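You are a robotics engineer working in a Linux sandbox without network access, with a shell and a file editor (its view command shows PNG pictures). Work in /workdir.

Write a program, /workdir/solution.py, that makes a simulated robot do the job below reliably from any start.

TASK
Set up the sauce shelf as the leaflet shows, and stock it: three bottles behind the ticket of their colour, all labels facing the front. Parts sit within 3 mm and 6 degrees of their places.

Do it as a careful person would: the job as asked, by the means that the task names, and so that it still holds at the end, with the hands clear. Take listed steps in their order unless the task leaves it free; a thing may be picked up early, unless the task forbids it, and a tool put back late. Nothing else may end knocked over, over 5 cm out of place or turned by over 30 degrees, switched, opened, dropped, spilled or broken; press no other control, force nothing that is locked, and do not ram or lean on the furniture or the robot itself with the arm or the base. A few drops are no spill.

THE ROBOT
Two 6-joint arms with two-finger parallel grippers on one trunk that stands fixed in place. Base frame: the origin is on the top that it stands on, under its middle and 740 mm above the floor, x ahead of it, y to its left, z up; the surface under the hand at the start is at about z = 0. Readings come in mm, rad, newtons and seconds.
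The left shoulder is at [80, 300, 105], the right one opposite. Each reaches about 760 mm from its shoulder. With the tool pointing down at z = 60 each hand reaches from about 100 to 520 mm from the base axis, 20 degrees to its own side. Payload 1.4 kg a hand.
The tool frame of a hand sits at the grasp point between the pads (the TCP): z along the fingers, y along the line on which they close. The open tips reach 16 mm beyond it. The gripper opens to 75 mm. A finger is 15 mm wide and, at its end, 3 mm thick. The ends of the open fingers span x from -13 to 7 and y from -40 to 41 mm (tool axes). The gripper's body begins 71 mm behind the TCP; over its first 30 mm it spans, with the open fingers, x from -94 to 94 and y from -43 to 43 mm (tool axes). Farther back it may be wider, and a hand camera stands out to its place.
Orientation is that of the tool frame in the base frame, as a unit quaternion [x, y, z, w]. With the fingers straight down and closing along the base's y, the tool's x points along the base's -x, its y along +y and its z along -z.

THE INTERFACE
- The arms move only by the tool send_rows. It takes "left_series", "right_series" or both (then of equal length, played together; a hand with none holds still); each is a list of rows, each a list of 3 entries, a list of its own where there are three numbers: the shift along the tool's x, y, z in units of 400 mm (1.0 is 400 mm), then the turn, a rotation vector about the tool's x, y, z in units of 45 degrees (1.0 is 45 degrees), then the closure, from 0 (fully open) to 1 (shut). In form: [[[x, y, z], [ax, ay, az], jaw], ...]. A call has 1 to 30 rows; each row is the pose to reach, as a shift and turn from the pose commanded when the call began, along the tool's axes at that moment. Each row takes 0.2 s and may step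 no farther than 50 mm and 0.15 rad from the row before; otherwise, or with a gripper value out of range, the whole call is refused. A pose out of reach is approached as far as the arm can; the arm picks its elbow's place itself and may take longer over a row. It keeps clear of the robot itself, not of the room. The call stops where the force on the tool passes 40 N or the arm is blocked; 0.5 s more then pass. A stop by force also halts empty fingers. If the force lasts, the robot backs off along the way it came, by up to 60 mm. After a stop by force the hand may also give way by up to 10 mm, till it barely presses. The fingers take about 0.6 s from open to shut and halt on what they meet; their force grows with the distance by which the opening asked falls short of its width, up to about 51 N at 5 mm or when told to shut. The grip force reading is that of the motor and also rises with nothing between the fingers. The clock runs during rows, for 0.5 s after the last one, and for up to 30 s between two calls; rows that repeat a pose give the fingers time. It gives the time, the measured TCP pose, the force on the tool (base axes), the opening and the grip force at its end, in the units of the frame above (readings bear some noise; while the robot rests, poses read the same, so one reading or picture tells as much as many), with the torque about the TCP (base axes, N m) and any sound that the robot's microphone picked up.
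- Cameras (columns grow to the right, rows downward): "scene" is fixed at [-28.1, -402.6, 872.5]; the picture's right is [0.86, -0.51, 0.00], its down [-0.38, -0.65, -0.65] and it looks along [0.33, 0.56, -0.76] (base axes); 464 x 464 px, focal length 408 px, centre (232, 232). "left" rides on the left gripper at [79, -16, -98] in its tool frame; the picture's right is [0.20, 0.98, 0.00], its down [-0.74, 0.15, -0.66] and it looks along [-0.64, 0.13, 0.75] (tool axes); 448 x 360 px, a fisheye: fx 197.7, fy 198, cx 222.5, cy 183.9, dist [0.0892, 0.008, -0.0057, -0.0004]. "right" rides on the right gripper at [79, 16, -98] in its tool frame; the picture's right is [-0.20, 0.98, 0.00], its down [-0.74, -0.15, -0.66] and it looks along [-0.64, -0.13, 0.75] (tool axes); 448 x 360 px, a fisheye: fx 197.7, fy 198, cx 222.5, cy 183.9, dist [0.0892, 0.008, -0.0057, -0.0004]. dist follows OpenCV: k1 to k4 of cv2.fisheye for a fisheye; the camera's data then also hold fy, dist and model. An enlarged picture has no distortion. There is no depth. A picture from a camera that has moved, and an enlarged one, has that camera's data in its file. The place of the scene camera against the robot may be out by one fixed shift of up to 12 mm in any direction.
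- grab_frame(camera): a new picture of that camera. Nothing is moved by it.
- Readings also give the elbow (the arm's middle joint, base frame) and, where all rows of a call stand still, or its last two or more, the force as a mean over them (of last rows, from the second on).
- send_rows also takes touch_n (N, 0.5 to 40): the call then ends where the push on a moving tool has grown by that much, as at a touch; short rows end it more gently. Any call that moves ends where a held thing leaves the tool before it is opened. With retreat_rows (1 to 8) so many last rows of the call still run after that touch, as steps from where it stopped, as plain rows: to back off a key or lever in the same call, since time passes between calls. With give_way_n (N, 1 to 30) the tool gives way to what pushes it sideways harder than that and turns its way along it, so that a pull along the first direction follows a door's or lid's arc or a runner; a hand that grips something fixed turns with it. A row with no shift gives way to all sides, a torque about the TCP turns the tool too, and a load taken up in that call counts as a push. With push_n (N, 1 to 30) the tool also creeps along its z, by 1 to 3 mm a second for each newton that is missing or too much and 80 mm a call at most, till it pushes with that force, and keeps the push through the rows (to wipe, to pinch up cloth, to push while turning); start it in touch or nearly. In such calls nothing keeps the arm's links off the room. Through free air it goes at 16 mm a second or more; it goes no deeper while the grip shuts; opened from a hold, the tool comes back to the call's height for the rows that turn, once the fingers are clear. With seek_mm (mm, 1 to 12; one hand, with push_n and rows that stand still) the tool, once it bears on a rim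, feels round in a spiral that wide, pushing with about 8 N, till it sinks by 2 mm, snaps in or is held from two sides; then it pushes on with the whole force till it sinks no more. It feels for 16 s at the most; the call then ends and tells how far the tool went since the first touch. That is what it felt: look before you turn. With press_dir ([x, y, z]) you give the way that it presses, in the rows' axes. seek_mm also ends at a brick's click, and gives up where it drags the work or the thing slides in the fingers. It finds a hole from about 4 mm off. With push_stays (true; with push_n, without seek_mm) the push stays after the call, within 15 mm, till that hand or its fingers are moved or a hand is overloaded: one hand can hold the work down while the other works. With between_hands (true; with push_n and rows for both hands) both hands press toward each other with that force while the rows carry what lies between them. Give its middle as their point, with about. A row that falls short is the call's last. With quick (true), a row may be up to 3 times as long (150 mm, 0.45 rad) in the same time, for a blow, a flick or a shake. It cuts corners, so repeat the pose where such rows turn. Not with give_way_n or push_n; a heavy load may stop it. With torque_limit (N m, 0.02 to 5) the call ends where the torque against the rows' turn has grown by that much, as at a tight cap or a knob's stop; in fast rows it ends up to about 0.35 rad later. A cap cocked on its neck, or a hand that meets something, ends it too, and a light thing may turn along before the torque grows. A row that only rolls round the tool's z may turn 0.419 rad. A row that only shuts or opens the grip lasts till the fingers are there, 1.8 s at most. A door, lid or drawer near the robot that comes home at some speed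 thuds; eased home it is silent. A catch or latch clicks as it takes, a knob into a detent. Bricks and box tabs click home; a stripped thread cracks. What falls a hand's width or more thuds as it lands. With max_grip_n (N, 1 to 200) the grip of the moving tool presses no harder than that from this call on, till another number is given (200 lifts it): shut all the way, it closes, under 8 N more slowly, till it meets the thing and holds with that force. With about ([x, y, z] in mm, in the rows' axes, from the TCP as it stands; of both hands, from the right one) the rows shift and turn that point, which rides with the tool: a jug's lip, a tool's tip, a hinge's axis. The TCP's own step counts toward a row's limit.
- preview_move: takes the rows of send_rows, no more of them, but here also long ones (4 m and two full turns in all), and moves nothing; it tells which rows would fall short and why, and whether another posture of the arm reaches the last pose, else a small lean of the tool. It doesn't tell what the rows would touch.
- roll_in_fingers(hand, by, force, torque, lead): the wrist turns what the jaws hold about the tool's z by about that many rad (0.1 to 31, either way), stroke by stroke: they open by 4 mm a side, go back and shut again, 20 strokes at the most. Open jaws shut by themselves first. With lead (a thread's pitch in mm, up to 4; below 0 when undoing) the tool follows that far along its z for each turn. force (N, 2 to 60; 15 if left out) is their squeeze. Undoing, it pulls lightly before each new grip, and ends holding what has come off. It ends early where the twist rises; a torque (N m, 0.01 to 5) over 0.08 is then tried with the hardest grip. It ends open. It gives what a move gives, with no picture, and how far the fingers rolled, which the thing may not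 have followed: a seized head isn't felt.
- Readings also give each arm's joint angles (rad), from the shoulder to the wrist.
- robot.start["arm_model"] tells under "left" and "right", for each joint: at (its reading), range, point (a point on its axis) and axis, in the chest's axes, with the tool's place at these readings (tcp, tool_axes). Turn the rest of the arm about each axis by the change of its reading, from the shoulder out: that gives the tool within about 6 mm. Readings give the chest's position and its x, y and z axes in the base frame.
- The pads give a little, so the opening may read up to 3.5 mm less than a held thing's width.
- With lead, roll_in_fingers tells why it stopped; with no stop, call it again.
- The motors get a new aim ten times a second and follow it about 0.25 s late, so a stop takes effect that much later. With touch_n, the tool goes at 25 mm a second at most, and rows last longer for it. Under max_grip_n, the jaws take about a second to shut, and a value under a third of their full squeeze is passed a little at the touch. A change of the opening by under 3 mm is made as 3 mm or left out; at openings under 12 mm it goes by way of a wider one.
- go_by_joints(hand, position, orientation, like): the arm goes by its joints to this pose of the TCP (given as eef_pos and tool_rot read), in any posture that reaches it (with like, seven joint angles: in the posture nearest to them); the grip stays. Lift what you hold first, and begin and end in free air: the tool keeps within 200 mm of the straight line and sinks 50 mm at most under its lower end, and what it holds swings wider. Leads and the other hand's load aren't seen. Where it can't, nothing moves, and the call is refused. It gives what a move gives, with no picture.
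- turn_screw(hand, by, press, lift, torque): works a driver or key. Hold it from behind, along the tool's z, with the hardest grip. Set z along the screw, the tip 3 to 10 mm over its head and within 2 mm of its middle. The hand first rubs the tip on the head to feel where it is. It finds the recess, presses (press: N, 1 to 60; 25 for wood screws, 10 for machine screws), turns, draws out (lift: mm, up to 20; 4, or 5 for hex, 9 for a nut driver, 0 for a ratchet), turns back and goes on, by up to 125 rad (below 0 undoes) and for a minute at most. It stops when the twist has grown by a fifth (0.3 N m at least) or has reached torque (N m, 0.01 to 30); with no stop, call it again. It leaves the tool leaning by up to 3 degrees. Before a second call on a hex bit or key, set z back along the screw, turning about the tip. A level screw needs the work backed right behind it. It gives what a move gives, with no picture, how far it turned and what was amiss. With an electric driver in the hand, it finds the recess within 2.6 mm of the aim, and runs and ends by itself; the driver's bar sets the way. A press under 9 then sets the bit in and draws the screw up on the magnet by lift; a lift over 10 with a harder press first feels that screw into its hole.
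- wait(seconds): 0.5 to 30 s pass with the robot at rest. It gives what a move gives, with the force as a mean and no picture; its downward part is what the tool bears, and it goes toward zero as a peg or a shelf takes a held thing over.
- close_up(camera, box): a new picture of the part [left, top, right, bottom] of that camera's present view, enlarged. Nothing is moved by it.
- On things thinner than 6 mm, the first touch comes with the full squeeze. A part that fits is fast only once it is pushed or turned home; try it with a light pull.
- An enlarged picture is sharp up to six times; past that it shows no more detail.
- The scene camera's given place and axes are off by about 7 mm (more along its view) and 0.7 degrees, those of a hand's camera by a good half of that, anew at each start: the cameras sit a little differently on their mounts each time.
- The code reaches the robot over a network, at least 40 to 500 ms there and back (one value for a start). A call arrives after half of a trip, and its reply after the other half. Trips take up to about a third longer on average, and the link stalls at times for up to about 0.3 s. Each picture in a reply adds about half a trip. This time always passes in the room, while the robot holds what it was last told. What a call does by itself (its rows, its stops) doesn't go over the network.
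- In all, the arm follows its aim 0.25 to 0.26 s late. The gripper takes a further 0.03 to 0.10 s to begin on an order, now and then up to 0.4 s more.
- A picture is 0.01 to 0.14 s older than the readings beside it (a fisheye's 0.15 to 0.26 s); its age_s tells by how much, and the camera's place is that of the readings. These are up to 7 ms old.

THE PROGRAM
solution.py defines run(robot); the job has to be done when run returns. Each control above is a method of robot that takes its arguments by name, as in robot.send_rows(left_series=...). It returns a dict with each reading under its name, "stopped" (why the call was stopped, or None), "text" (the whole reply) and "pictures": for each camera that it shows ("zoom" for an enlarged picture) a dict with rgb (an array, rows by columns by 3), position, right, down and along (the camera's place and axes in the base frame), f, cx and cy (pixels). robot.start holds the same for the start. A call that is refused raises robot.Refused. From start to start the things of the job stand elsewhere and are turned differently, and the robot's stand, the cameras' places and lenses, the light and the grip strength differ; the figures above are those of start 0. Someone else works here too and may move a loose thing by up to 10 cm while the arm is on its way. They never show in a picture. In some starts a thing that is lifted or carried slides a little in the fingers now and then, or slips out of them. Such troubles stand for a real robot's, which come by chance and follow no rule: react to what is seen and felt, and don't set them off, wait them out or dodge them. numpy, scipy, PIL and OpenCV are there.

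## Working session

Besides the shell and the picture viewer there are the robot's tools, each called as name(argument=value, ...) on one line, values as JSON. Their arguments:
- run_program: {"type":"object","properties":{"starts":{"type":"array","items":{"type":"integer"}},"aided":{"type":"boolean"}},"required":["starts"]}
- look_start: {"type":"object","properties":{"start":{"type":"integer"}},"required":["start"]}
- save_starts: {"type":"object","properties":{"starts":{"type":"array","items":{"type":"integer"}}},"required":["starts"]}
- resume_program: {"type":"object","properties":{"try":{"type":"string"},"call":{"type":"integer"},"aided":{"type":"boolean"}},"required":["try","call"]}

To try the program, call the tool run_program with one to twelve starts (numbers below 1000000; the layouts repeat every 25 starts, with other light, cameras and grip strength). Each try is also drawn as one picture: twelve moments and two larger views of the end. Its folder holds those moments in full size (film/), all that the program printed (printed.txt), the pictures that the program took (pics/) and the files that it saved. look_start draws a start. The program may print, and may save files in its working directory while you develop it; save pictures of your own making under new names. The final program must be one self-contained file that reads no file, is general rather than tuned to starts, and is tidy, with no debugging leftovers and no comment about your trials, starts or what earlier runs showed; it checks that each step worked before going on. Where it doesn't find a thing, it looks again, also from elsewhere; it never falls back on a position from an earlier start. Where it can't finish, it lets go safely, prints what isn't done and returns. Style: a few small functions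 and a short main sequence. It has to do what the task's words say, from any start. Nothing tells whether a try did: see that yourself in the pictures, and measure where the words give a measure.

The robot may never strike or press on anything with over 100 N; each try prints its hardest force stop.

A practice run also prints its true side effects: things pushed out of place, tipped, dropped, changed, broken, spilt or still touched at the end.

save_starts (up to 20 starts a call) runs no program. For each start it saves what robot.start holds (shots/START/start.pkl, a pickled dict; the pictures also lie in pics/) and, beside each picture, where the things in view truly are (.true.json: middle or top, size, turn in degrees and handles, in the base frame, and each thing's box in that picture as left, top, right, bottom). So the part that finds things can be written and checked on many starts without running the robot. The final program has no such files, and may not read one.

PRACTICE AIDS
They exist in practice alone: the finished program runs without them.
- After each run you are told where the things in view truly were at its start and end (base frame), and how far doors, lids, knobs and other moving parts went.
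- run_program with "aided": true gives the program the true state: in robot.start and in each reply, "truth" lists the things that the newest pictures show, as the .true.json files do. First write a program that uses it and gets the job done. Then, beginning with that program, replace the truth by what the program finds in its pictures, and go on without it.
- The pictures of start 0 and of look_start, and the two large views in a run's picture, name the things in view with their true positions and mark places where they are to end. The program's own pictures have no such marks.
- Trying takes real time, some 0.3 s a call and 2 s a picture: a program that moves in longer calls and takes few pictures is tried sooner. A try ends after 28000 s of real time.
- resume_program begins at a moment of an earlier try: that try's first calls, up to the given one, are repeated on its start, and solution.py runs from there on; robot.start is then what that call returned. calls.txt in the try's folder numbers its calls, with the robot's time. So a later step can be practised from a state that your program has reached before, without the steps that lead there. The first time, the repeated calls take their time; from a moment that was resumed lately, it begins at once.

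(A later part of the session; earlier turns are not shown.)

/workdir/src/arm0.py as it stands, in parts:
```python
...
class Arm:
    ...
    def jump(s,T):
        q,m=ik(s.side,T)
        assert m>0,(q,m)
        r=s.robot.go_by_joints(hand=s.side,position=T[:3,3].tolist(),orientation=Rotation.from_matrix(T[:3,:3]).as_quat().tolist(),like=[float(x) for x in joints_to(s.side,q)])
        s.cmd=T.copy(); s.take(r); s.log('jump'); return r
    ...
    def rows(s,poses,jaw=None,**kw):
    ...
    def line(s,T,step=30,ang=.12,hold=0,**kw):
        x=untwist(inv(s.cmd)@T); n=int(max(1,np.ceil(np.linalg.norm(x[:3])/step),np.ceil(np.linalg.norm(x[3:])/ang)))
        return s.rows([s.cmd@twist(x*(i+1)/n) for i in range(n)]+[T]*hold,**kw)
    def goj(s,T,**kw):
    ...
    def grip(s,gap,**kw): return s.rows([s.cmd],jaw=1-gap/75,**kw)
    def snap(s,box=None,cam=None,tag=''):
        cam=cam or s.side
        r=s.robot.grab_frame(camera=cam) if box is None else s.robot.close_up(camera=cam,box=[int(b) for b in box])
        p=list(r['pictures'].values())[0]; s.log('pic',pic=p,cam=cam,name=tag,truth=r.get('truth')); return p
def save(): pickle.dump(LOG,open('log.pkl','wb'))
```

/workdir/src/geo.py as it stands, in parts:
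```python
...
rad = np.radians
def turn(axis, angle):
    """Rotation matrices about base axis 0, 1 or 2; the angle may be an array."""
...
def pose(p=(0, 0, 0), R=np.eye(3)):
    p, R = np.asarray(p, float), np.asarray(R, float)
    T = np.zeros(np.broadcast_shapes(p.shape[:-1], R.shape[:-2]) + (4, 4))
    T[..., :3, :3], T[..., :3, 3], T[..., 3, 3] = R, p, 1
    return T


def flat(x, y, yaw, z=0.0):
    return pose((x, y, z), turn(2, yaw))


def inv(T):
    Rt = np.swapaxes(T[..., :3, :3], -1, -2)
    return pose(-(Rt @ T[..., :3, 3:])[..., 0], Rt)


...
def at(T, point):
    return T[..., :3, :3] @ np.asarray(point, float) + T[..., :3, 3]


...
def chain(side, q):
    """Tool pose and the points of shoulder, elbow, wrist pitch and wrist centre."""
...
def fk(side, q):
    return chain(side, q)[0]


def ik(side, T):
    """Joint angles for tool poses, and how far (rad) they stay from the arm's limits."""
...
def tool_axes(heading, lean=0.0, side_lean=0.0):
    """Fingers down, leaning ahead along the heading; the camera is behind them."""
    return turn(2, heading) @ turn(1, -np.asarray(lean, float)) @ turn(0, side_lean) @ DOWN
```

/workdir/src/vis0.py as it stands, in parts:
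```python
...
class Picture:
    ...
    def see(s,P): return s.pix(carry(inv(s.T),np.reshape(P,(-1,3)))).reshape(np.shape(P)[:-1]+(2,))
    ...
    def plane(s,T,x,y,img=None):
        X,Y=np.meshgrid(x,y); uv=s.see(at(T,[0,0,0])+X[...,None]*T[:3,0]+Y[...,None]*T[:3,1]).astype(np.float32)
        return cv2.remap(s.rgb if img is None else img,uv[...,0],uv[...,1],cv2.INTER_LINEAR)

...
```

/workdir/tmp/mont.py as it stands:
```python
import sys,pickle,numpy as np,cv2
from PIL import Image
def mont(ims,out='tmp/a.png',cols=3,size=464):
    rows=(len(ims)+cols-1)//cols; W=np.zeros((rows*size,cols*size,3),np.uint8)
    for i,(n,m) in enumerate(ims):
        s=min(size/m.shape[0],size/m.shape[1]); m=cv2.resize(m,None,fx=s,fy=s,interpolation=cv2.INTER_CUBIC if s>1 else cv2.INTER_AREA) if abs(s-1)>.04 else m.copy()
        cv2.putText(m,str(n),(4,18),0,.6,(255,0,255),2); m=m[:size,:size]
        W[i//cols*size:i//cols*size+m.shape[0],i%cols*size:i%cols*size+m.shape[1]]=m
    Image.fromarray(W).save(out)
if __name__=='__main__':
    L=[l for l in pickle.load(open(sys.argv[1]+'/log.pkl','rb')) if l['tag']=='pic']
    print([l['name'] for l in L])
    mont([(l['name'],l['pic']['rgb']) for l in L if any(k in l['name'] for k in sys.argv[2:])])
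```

View /workdir/tmp/a.png

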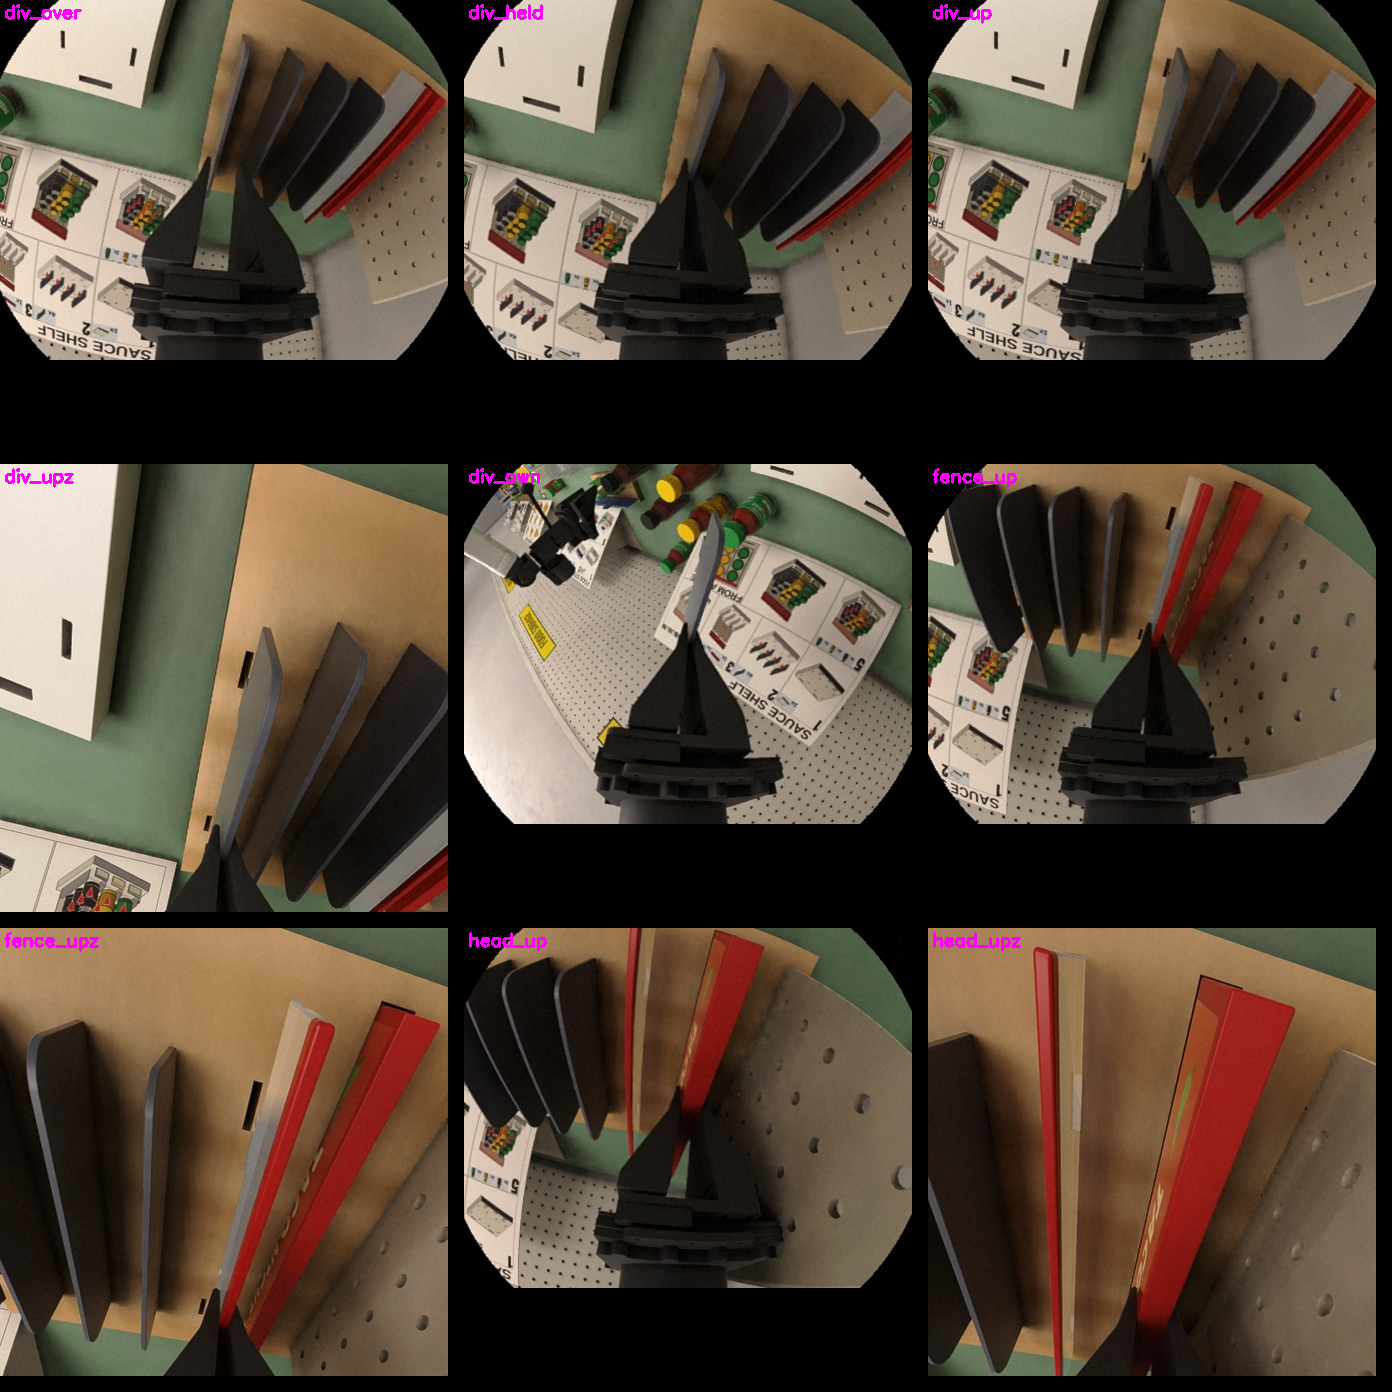

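```bash
cd /workdir; cat > src/exp0.py <<'E'
from arm0 import *
from vis0 import *
OFF=rad(np.array([-1.28,-0.46,0.39,-1.14,2.08,-0.51]))
CAMS={s:pose([78.8,k*16.25,-97.95],Rotation.from_matrix(np.array([[-k*20.26,97.92,0],[-73.85,-k*15.3,-65.66],[-64.3,-k*13.3,75.42]]).T/100).as_matrix()) for s,k in(('left',-1),('right',1))}
def C(T):
    q,m=ik('left',T); assert m>0,(np.round(q,2),m); return fk('left',q-OFF)
def servo(L,T,n=3):
    qt=ik('left',C(T))[0]
    for i in range(n):
        e=qt-L.q; qc=qt+np.where(np.abs(e)>.002,np.sign(e)*np.array([.006,.008,.009,.011,.008,.009]),ik('left',L.cmd)[0]-qt)
        L.rows([fk('left',qc)])
def view(side,p,d,dist):
    H,Le,S=np.meshgrid(np.arange(-3.1,3.1,.05),np.arange(-.3,2.4,.05),np.arange(-1.2,1.21,.1))
    R=tool_axes(H.ravel(),Le.ravel(),S.ravel()); v=R@np.array([-.2,0,.98]); d=np.array(d,float)/np.linalg.norm(d)
    T=pose(p-v*dist-R@CAMS[side][:3,3],R); q,m=ik(side,T); P=chain(side,q)[1]
    sc=np.where((m>.08)&(T[:,2,3]>150)&(P[:,3,2]>180)&(P[:,2,2]>180),v@d-.02*np.abs(q[:,4])-.02*np.abs(q[:,5]),-9); k=sc.argmax(); print('view',v[k]@d,q[k].round(2)); return T[k]
def zoomat(A,p,half,tag):
    g=Picture(A.snap()); uv=g.see(np.array(p,float)); h=half*198/np.linalg.norm(p-g.T[:3,3])
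    A.snap([max(0,uv[0]-h),max(0,uv[1]-h),min(448,uv[0]+h),min(360,uv[1]+h)],tag=tag)
E
cat > solution.py <<'E'
import sys; sys.path.insert(0,'/workdir/src')
from exp0 import *
def run(robot):
  try:
    L=Arm(robot,'left'); R=Arm(robot,'right')
    L.jump(pose((330,260,150),tool_axes(0,rad(10)))); R.jump(pose((330,-300,200),tool_axes(0,rad(30))))
    for name,x,y,top,yaw,lean,gap,h,tx in [('div',387,381,77,7,25,22,58,50),('back',358,601,181,7,35,25,174,64),('head',364,557,55,7,25,30,50,90),('fence',369,516,71,7,25,22,52,64),('tick',108,19,53,-60,15,22,46,0)]:
        R0=tool_axes(rad(yaw),rad(lean)); G=pose((x,y,top-2),R0); part=inv(G)@flat(x,y,rad(yaw),top-h)
        mid=pose((x,y,max(top+80,230)),tool_axes(rad(yaw),rad(45)))
        L.goj(C(mid),jaw=1-gap/75)
        L.goj(C(pose((0,0,35))@G)); servo(L,pose((0,0,35))@G,2)
        L.line(C(G),step=10); servo(L,G,1); L.grip(0); print(name,L.gap,L.force)
        L.line(C(pose((0,0,45))@G),step=10); L.goj(C(mid))
        sh=pose((380,130,380),tool_axes(0,rad(55)))
        L.goj(C(sh)); S=sh@part
        R.goj(view('right',at(S,[0,0,h/2]),[0,1,-.1],230)); zoomat(R,at(S,[0,0,h/2]),125,name+'_all'); zoomat(R,at(S,[tx,0,10]),40,name+'_tab')
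        if name in('head','div'):
            sh=pose((420,130,380),tool_axes(rad(-70),rad(80))); R.goj(pose((330,-300,200),tool_axes(0,rad(30)))); L.goj(C(sh)); S=sh@part
            R.goj(view('right',at(S,[0,0,0]),S[:3,2]+[0,0,0],230)); zoomat(R,at(S,[0,0,0]),125,name+'_under'); zoomat(R,at(S,[tx*.8,0,0]),40,name+'_under2')
        R.goj(pose((330,-300,200),tool_axes(0,rad(30))))
        L.goj(C(pose((-150,600,300),tool_axes(rad(125),rad(50))))); L.grip(40)
  finally: save()
E
```

```text
(no output)
```

run_program(starts=[0])

```text
start 0: the program ran to its end; ended at 245 s after 109 calls; force stops 0; side effects: divider on the floor; sauce fence on the floor; sauce board on the floor; sauce header on the floor; ticket medium on the floor; picture: runs/008_start0/film.png
truly, at the start (base frame, mm): shelf deck middle [288.0, 204.0, 18.0], turned -94.0 degrees; lane divider middle [387.0, 381.0, 48.0], turned 7.0 degrees; lane divider middle [382.0, 414.0, 48.0], turned 7.0 degrees; lane divider middle [378.0, 448.0, 48.0], turned 7.0 degrees; lane divider middle [373.0, 482.0, 48.0], turned 7.0 degrees; front fence middle [369.0, 516.0, 45.0], turned 7.0 degrees; back board middle [358.0, 601.0, 94.0], turned 7.0 degrees; header sign middle [364.0, 557.0, 30.0], turned 7.0 degrees; price ticket middle [186.0, -116.0, 30.0], turned -60.0 degrees; mild sauce bottle middle [305.0, -75.0, 59.0], turned -55.0 degrees; mild sauce bottle middle [452.0, 94.0, 59.0], turned -144.0 degrees; mild sauce bottle middle [607.0, -103.0, 59.0], turned -105.0 degrees; price ticket middle [108.0, 19.0, 30.0], turned -60.0 degrees; medium sauce bottle middle [305.0, -174.0, 59.0], turned -146.0 degrees; medium sauce bottle middle [392.0, -12.0, 59.0], turned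 -13.0 degrees; medium sauce bottle middle [469.0, 7.0, 59.0], turned -160.0 degrees
truly, at the end (base frame, mm): shelf deck middle [288.0, 204.0, 18.0], turned -94.0 degrees; lane divider middle [-316.0, 725.0, -738.0], turned 130.0 degrees; lane divider middle [382.0, 414.0, 48.0], turned 7.0 degrees; lane divider middle [378.0, 448.0, 48.0], turned 7.0 degrees; lane divider middle [373.0, 482.0, 48.0], turned 7.0 degrees; front fence middle [-262.0, 569.0, -729.0], turned 54.0 degrees; back board middle [-181.0, 686.0, -736.0], turned -92.0 degrees; header sign middle [-151.0, 635.0, -728.0], turned 133.0 degrees; price ticket middle [186.0, -116.0, 30.0], turned -59.0 degrees; mild sauce bottle middle [305.0, -75.0, 59.0], turned -55.0 degrees; mild sauce bottle middle [452.0, 94.0, 59.0], turned -144.0 degrees; mild sauce bottle middle [607.0, -103.0, 59.0], turned -105.0 degrees; price ticket middle [-5.0, 379.0, -679.0], turned -56.0 degrees; medium sauce bottle middle [305.0, -174.0, 59.0], turned -146.0 degrees; medium sauce bottle middle [392.0, -12.0, 59.0], turned -13.0 degrees; medium sauce bottle middle [469.0, 7.0, 59.0], turned -160.0 degrees
div 2.1 [-0.6 -0.5  1.8]
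view 0.9981072898820155 [0.51 0.31 0.7  0.98 0.91 0.62]
view 0.9620317914076535 [ 0.27  0.1   2.09 -1.39  1.12 -0.05]
back 4.6 [ 0.5  1.  -0.3]
view 0.9949332342209541 [ 0.36  0.54  0.76  0.82  1.19 -0.02]
head 11.2 [-1.  -0.9  2.5]
view 0.998481963721013 [0.52 0.28 0.73 0.98 0.89 0.67]
view 0.9682993178653942 [ 0.29  0.11  2.09 -1.43  1.11 -0.02]
fence 3.0 [-1.2 -1.5  2.1]
view 0.998481963721013 [0.52 0.28 0.74 0.97 0.89 0.67]
tick 2.1 [0.  0.5 1.6]
view 0.9985759885761797 [0.53 0.25 0.78 0.94 0.88 0.71]
```

```bash
cd /workdir; python3 tmp/mont.py runs/008_start0 _all _under >/dev/null; cp tmp/a.png tmp/b.png; python3 tmp/mont.py runs/008_start0 _tab > /dev/null
```

```text
(no output)
```

View /workdir/tmp/b.png

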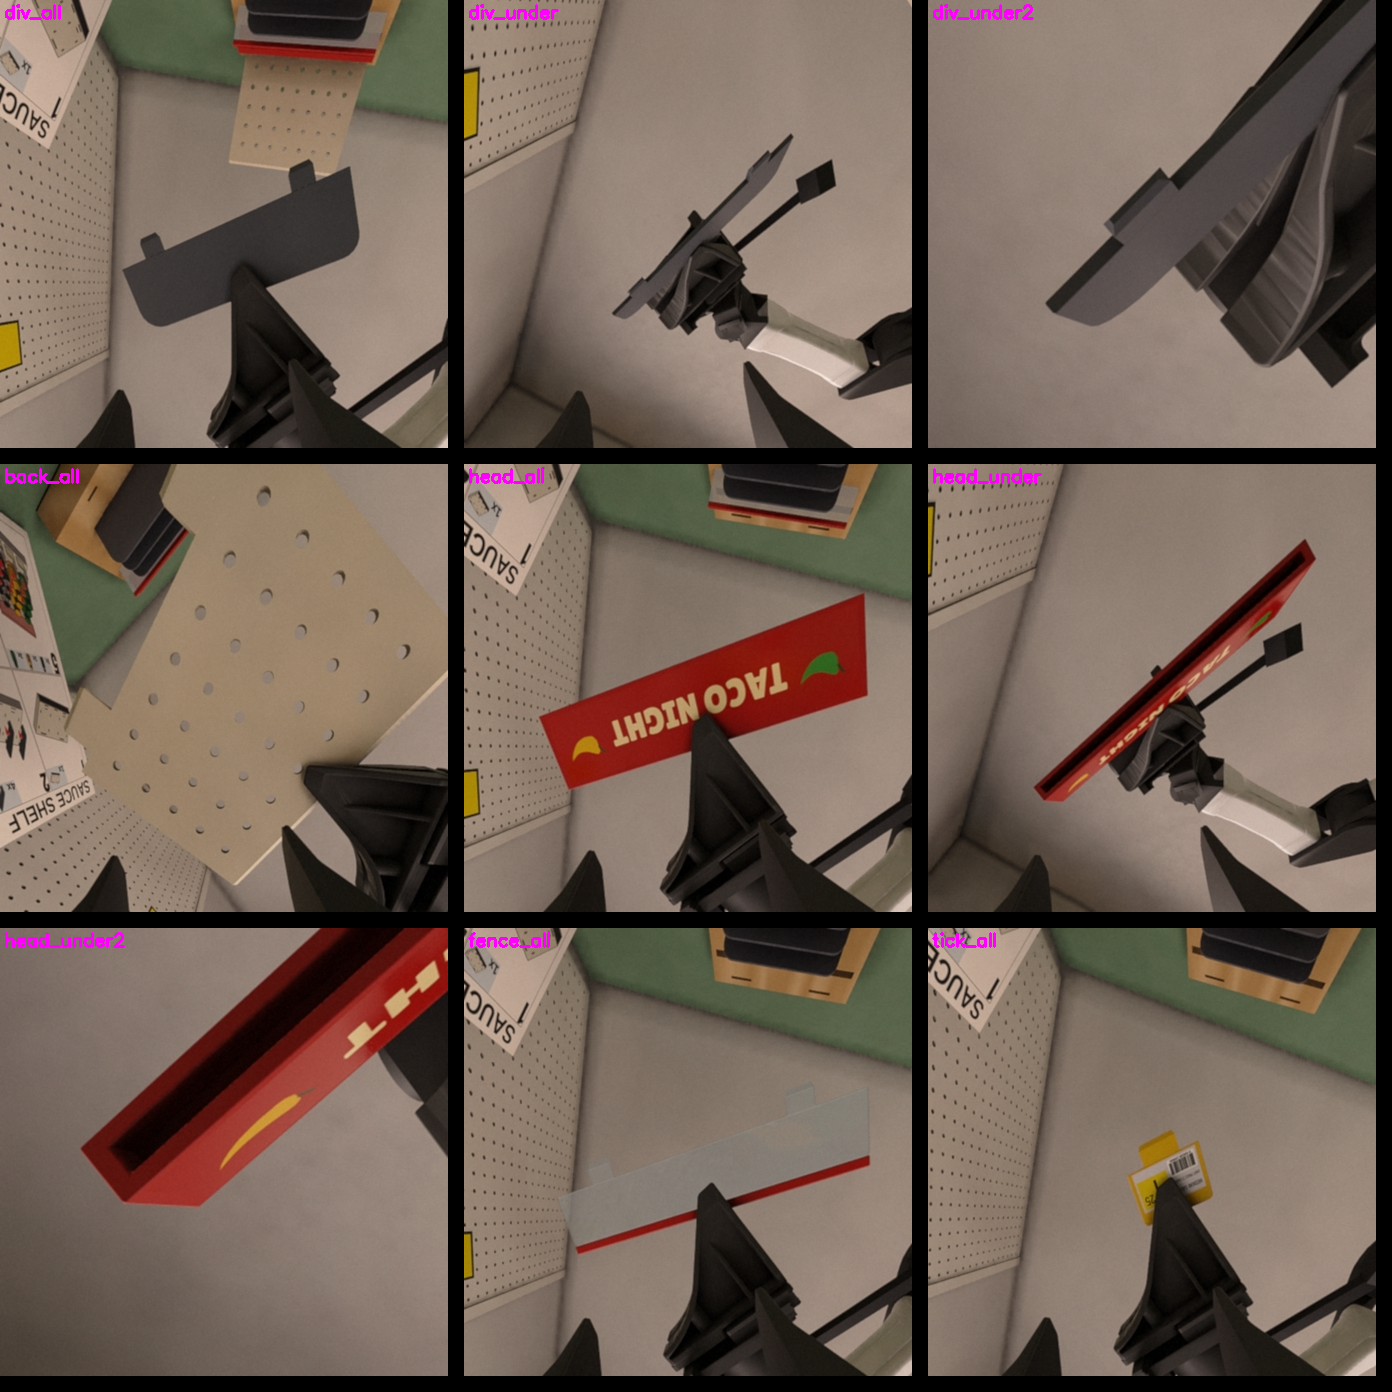

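View /workdir/tmp/a.png

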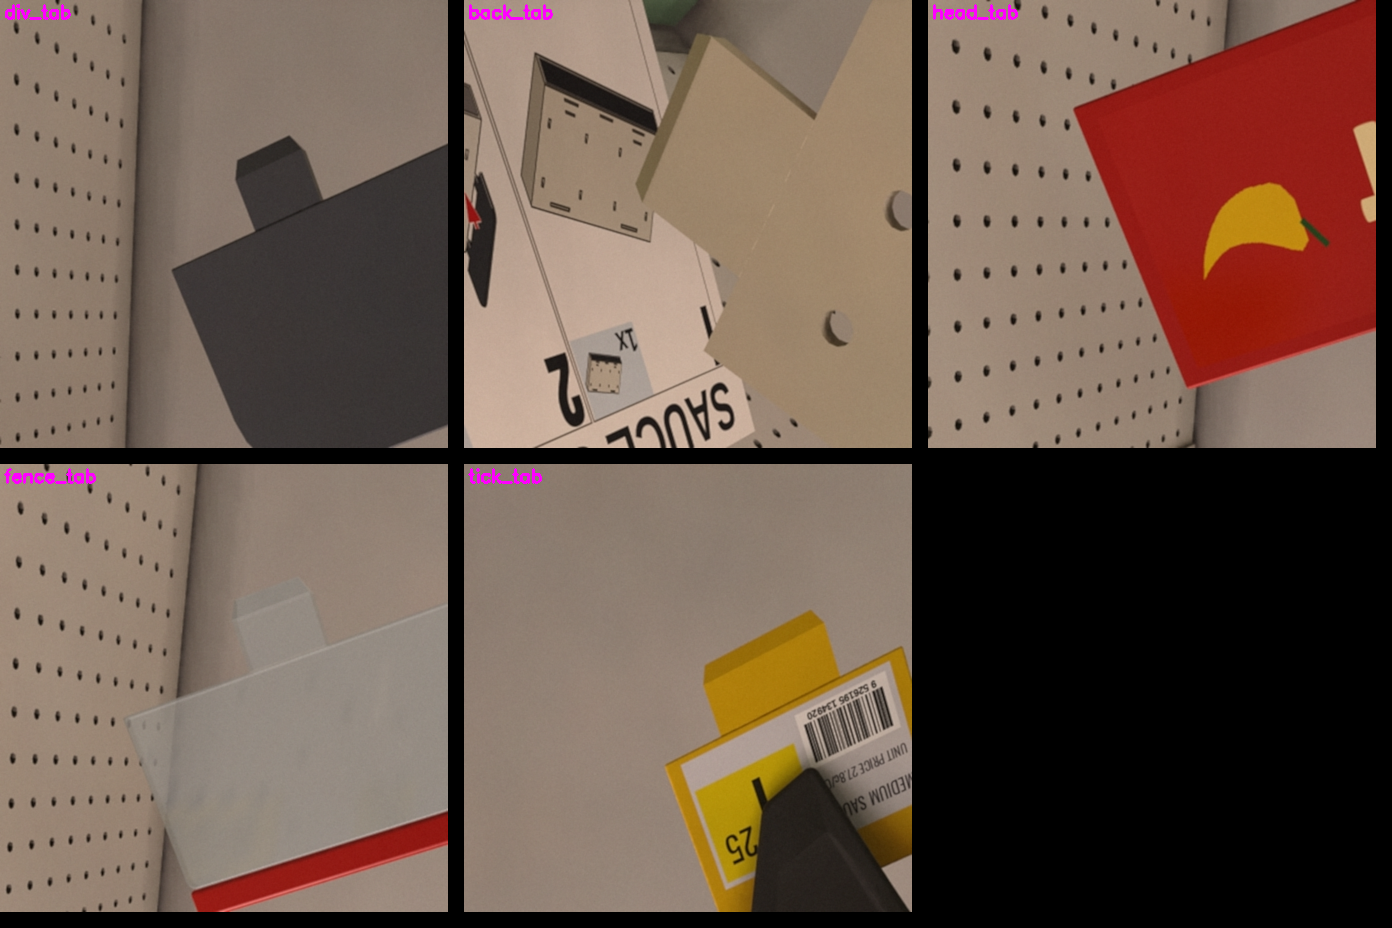

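```bash
cd /workdir
cat > solution.py <<'E'
import sys; sys.path.insert(0,'/workdir/src')
from exp0 import *
def run(robot):
  try:
    L=Arm(robot,'left'); R=Arm(robot,'right')
    L.jump(pose((330,260,150),tool_axes(0,rad(10)))); R.jump(pose((330,-300,200),tool_axes(0,rad(30))))
    L.goj(C(pose((330,300,230),tool_axes(0,rad(40)))))
    if robot.start['pictures']['scene']['position'][1]<-400:
      for name,x,y in [('g',305,-75),('k',305,7)]:
        yaw=np.arctan2(y-300,x-60)
        G=pose((x,y,109),tool_axes(yaw,rad(20)))
        L.goj(C(pose((x,y,200),tool_axes(yaw,rad(35)))),jaw=.15); L.goj(C(pose((0,0,45))@G)); servo(L,pose((0,0,45))@G,2); L.snap(tag=name+'_over')
        L.line(C(G),step=10); servo(L,G,1); L.snap(tag=name+'_at'); L.grip(0); print(name,L.gap,L.force); L.snap(tag=name+'_held')
        L.line(C(pose((0,0,20))@G),step=10); L.snap(tag=name+'_up'); L.snap([140,40,310,210],tag=name+'_upz')
        L.line(C(G),step=5); L.grip(65); L.line(C(pose((0,0,45))@G),step=15);L.goj(C(pose((x,y,200),tool_axes(yaw,rad(35)))))
      L.goj(C(pose((330,300,230),tool_axes(0,rad(40)))))
      for k,p in enumerate([(305,-174,60),(305,-75,60),(305,7,60)]):
        for j,d in enumerate([(1,0.3,-.5),(1,1,-.5)]):
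          R.goj(view('right',np.array(p),d,230)); zoomat(R,p,70,'side%d%d'%(k,j))
      R.goj(pose((330,-300,200),tool_axes(0,rad(30))))
    else:
      D=flat(286,188,rad(-80))
      G=pose(at(D,[-80,-125,20]),tool_axes(rad(10),rad(0)))
      L.goj(C(pose((0,0,80))@G),jaw=1); L.line(C(G),step=15)
      for i in range(10):
        L.line(C(pose(D[:3,1]*(i+1)*10)@G),step=5); print(L.force, L.read[:3,3]-L.cmd[:3,3])
      L.line(pose((0,0,80))@L.cmd)
      G=pose(at(D,[-140,30,20]),tool_axes(rad(10),rad(0)))
      L.goj(C(pose((0,0,80))@G),jaw=1)
  finally: save()
E
```

```text
(no output)
```

run_program(starts=[0,1])

```text
start 0: the program ran to its end; ended at 75 s after 57 calls; force stops 0; side effects: none; picture: runs/009_start0/film.png
truly, at the start (base frame, mm): shelf deck middle [288.0, 204.0, 18.0], turned -94.0 degrees; lane divider middle [387.0, 381.0, 48.0], turned 7.0 degrees; lane divider middle [382.0, 414.0, 48.0], turned 7.0 degrees; lane divider middle [378.0, 448.0, 48.0], turned 7.0 degrees; lane divider middle [373.0, 482.0, 48.0], turned 7.0 degrees; front fence middle [369.0, 516.0, 45.0], turned 7.0 degrees; back board middle [358.0, 601.0, 94.0], turned 7.0 degrees; header sign middle [364.0, 557.0, 30.0], turned 7.0 degrees; price ticket middle [186.0, -116.0, 30.0], turned -60.0 degrees; mild sauce bottle middle [305.0, -75.0, 59.0], turned -55.0 degrees; mild sauce bottle middle [452.0, 94.0, 59.0], turned -144.0 degrees; mild sauce bottle middle [607.0, -103.0, 59.0], turned -105.0 degrees; price ticket middle [108.0, 19.0, 30.0], turned -60.0 degrees; medium sauce bottle middle [305.0, -174.0, 59.0], turned -146.0 degrees; medium sauce bottle middle [392.0, -12.0, 59.0], turned -13.0 degrees; medium sauce bottle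 middle [469.0, 7.0, 59.0], turned -160.0 degrees
truly, at the end (base frame, mm): shelf deck middle [288.0, 204.0, 18.0], turned -94.0 degrees; lane divider middle [387.0, 381.0, 48.0], turned 7.0 degrees; lane divider middle [382.0, 414.0, 48.0], turned 7.0 degrees; lane divider middle [378.0, 448.0, 48.0], turned 7.0 degrees; lane divider middle [373.0, 482.0, 48.0], turned 7.0 degrees; front fence middle [369.0, 516.0, 45.0], turned 7.0 degrees; back board middle [358.0, 601.0, 94.0], turned 7.0 degrees; header sign middle [364.0, 557.0, 30.0], turned 7.0 degrees; price ticket middle [186.0, -116.0, 30.0], turned -60.0 degrees; mild sauce bottle middle [302.0, -70.0, 59.0], turned -55.0 degrees; mild sauce bottle middle [452.0, 94.0, 59.0], turned -144.0 degrees; mild sauce bottle middle [607.0, -103.0, 59.0], turned -105.0 degrees; price ticket middle [108.0, 19.0, 30.0], turned -60.0 degrees; medium sauce bottle middle [305.0, -174.0, 59.0], turned -146.0 degrees; medium sauce bottle middle [392.0, -12.0, 59.0], turned -13.0 degrees; medium sauce bottle middle [469.0, 7.0, 59.0], turned -160.0 degrees
g 43.3 [-0.3  0.  -0.5]
k 41.6 [ 2.6 -3.6  1.1]
view 0.9981344404380208 [ 0.43 -0.99  2.41  0.82 -0.04 -0.11]
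view 0.9976183848916124 [ 0.58 -1.28  2.59  0.77  0.01  0.61]
STOP None ['chest position: [0.2, -0.1, 104.9]', 'chest axes: [[1.0, 0.0, 0.0], [0.0, 1.0, 0.0], [0.0, 0.0, 1.0]]']
view 0.9973468508657849 [ 0.73 -0.86  2.47  0.62 -0.19 -0.69]
view 0.9989702143798098 [ 0.72 -0.97  2.57  0.48 -0.    0.11]
view 0.9979172453623146 [ 1.49  0.18  1.72  0.95 -0.93 -0.14]
view 0.9981251957708619 [ 0.86 -0.65  2.48  0.26 -0.01 -0.01]

start 1: the program ran to its end; ended at 25 s after 17 calls; force stops 0; side effects: none; picture: runs/009_start1/film.png
truly, at the start (base frame, mm): shelf deck middle [286.0, 188.0, 18.0], turned -80.0 degrees; lane divider middle [315.0, 391.0, 48.0], turned -7.0 degrees; lane divider middle [319.0, 424.0, 48.0], turned -7.0 degrees; lane divider middle [323.0, 458.0, 48.0], turned -7.0 degrees; lane divider middle [327.0, 492.0, 48.0], turned -7.0 degrees; front fence middle [331.0, 527.0, 45.0], turned -7.0 degrees; back board middle [342.0, 611.0, 94.0], turned -7.0 degrees; header sign middle [336.0, 567.0, 30.0], turned -7.0 degrees; price ticket middle [164.0, -159.0, 30.0], turned -111.0 degrees; mild sauce bottle middle [305.0, -75.0, 59.0], turned -55.0 degrees; mild sauce bottle middle [387.0, 7.0, 59.0], turned -140.0 degrees; mild sauce bottle middle [571.0, -140.0, 59.0], turned -47.0 degrees; price ticket middle [221.0, -13.0, 30.0], turned -111.0 degrees; medium sauce bottle middle [296.0, -164.0, 59.0], turned -116.0 degrees; medium sauce bottle middle [387.0, -75.0, 59.0], turned -30.0 degrees; medium sauce bottle middle [469.0, 7.0, 59.0], turned -160.0 degrees
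truly, at the end (base frame, mm): shelf deck middle [292.0, 190.0, 18.0], turned -83.0 degrees; lane divider middle [315.0, 391.0, 48.0], turned -7.0 degrees; lane divider middle [319.0, 424.0, 48.0], turned -7.0 degrees; lane divider middle [323.0, 458.0, 48.0], turned -7.0 degrees; lane divider middle [327.0, 492.0, 48.0], turned -7.0 degrees; front fence middle [331.0, 527.0, 45.0], turned -7.0 degrees; back board middle [342.0, 611.0, 94.0], turned -7.0 degrees; header sign middle [336.0, 567.0, 30.0], turned -7.0 degrees; price ticket middle [164.0, -159.0, 30.0], turned -111.0 degrees; mild sauce bottle middle [305.0, -75.0, 59.0], turned -55.0 degrees; mild sauce bottle middle [387.0, 7.0, 59.0], turned -140.0 degrees; mild sauce bottle middle [571.0, -140.0, 59.0], turned -47.0 degrees; price ticket middle [221.0, -13.0, 30.0], turned -111.0 degrees; medium sauce bottle middle [296.0, -164.0, 59.0], turned -116.0 degrees; medium sauce bottle middle [387.0, -75.0, 59.0], turned -30.0 degrees; medium sauce bottle middle [469.0, 7.0, 59.0], turned -160.0 degrees
[-6.2 -2.5  9.3] [-9.1059939  -2.19016372  6.89313336]
[-5.7 -1.9  8.6] [-18.58620156  -4.09905104   8.8052866 ]
[-5.4 -3.4  8.2] [-28.75122755  -6.22887968  10.21563066]
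[-9.1 -5.2  8.5] [-38.60209111  -8.07600661  11.72393822]
[-10.1  -5.8   6.9] [-48.33985455  -9.83749166  12.93008042]
[-11.7  -7.    6.4] [-57.86556237 -11.3109541   14.2339998 ]
[-14.1  -7.8   4.5] [-67.68020689 -13.39445839  15.63569061]
[-14.6  -5.2   3.3] [-74.98471033 -12.68642371  17.63518431]
[-15.9  -4.6   4.1] [-80.77991715 -11.58555267  19.73253878]
[-15.5  -4.1   4.7] [-84.56659259  -9.39077515  22.02783027]
```

```bash
cd /workdir; python3 tmp/mont.py runs/009_start0 side g_over g_held k_upz >/dev/null
```

```text
(no output)
```

View /workdir/tmp/a.png

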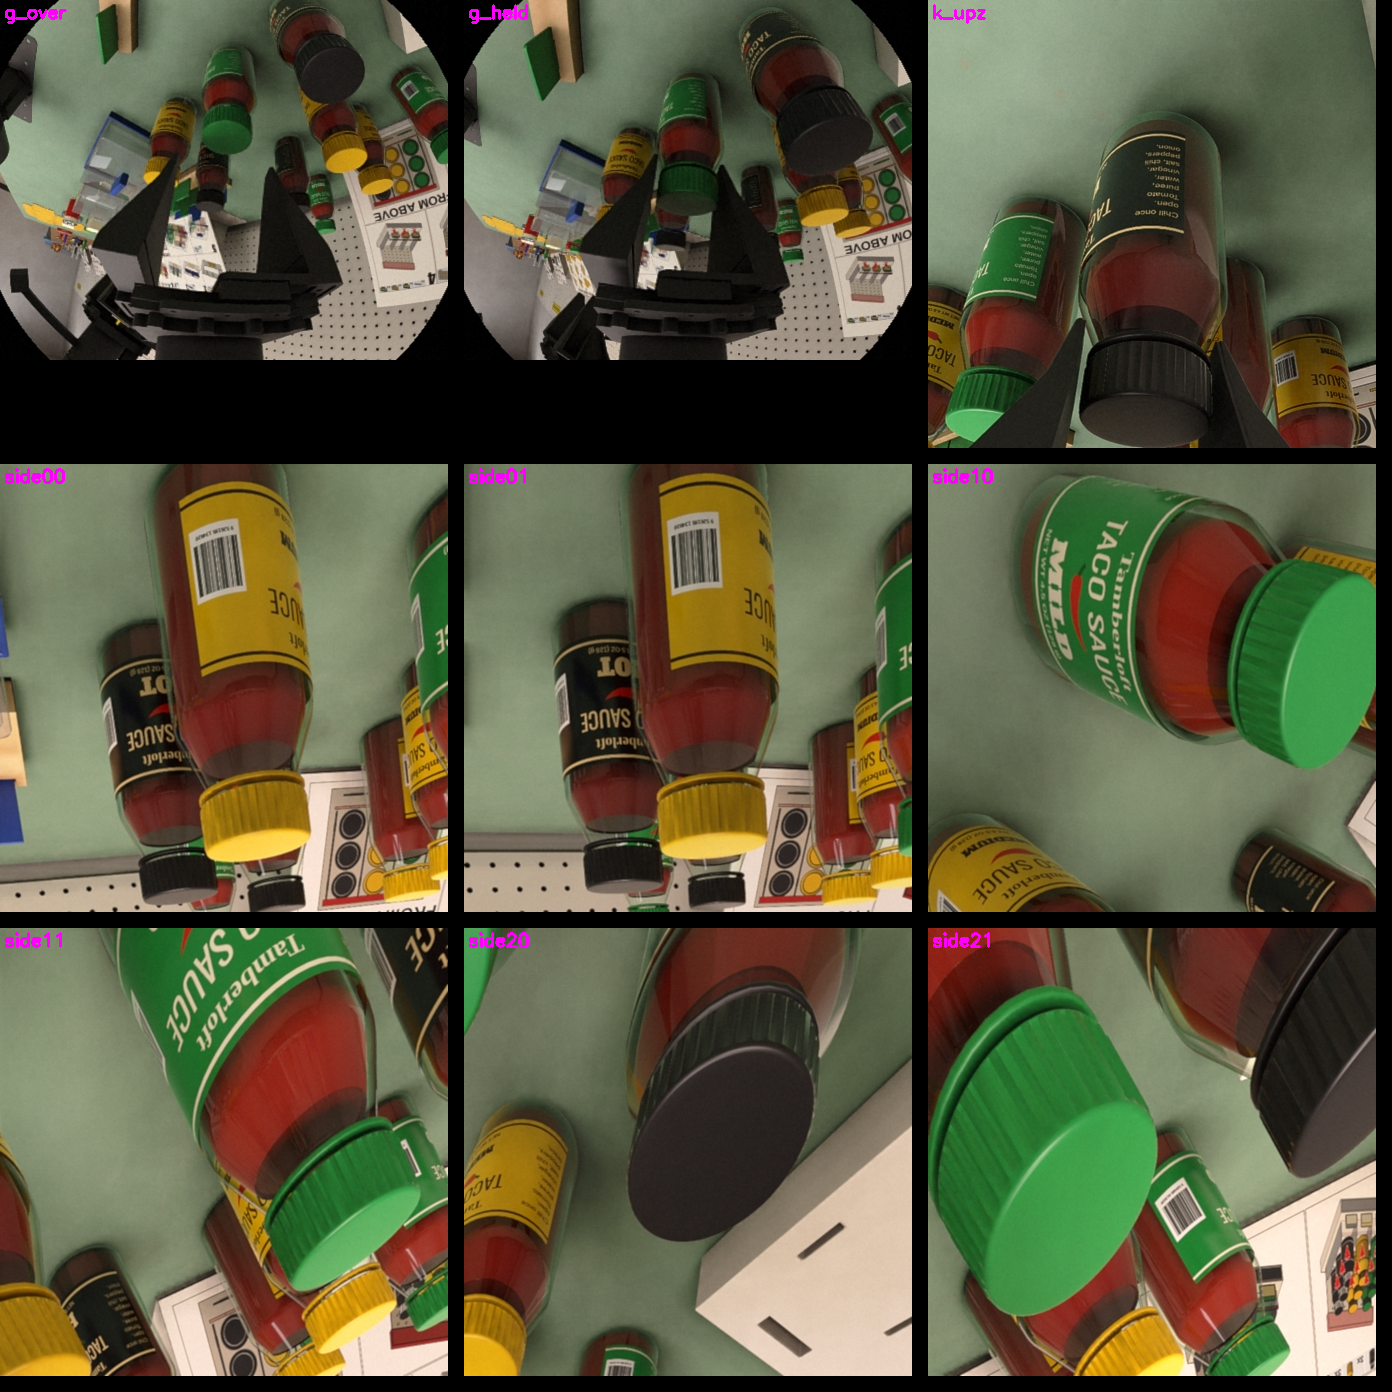

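```bash
cd /workdir
cat > tmp/plan0.py <<'E'
import sys; sys.path.insert(0,'src'); sys.path.insert(0,'tmp')
from vis0 import *
import pickle,json
from mont import mont
ims=[]
for s in [3,5,9,11,14,16,18,19,22]:
    d=pickle.load(open(f'shots/{s}/start.pkl','rb')); p=Picture(d['pictures']['scene'])
    T=pose((0,0,0),turn(2,-np.pi/2))
    im=p.plane(T,np.arange(-800,400,2.5),np.arange(1000,-200,-2.5)).copy()
    for x in range(0,900,100): cv2.line(im,(0,int((1000-x)/2.5)),(480,int((1000-x)/2.5)),(0,0,255) if x%500 else (255,0,0),1)
    for y in range(-300,800,100): cv2.line(im,(int((800-y)/2.5),0),(int((800-y)/2.5),480),(0,0,255) if y else (255,0,0),1)
    ims.append((s,im))
mont(ims,size=480)
E
python3 tmp/plan0.py
```

```text
(no output)
```

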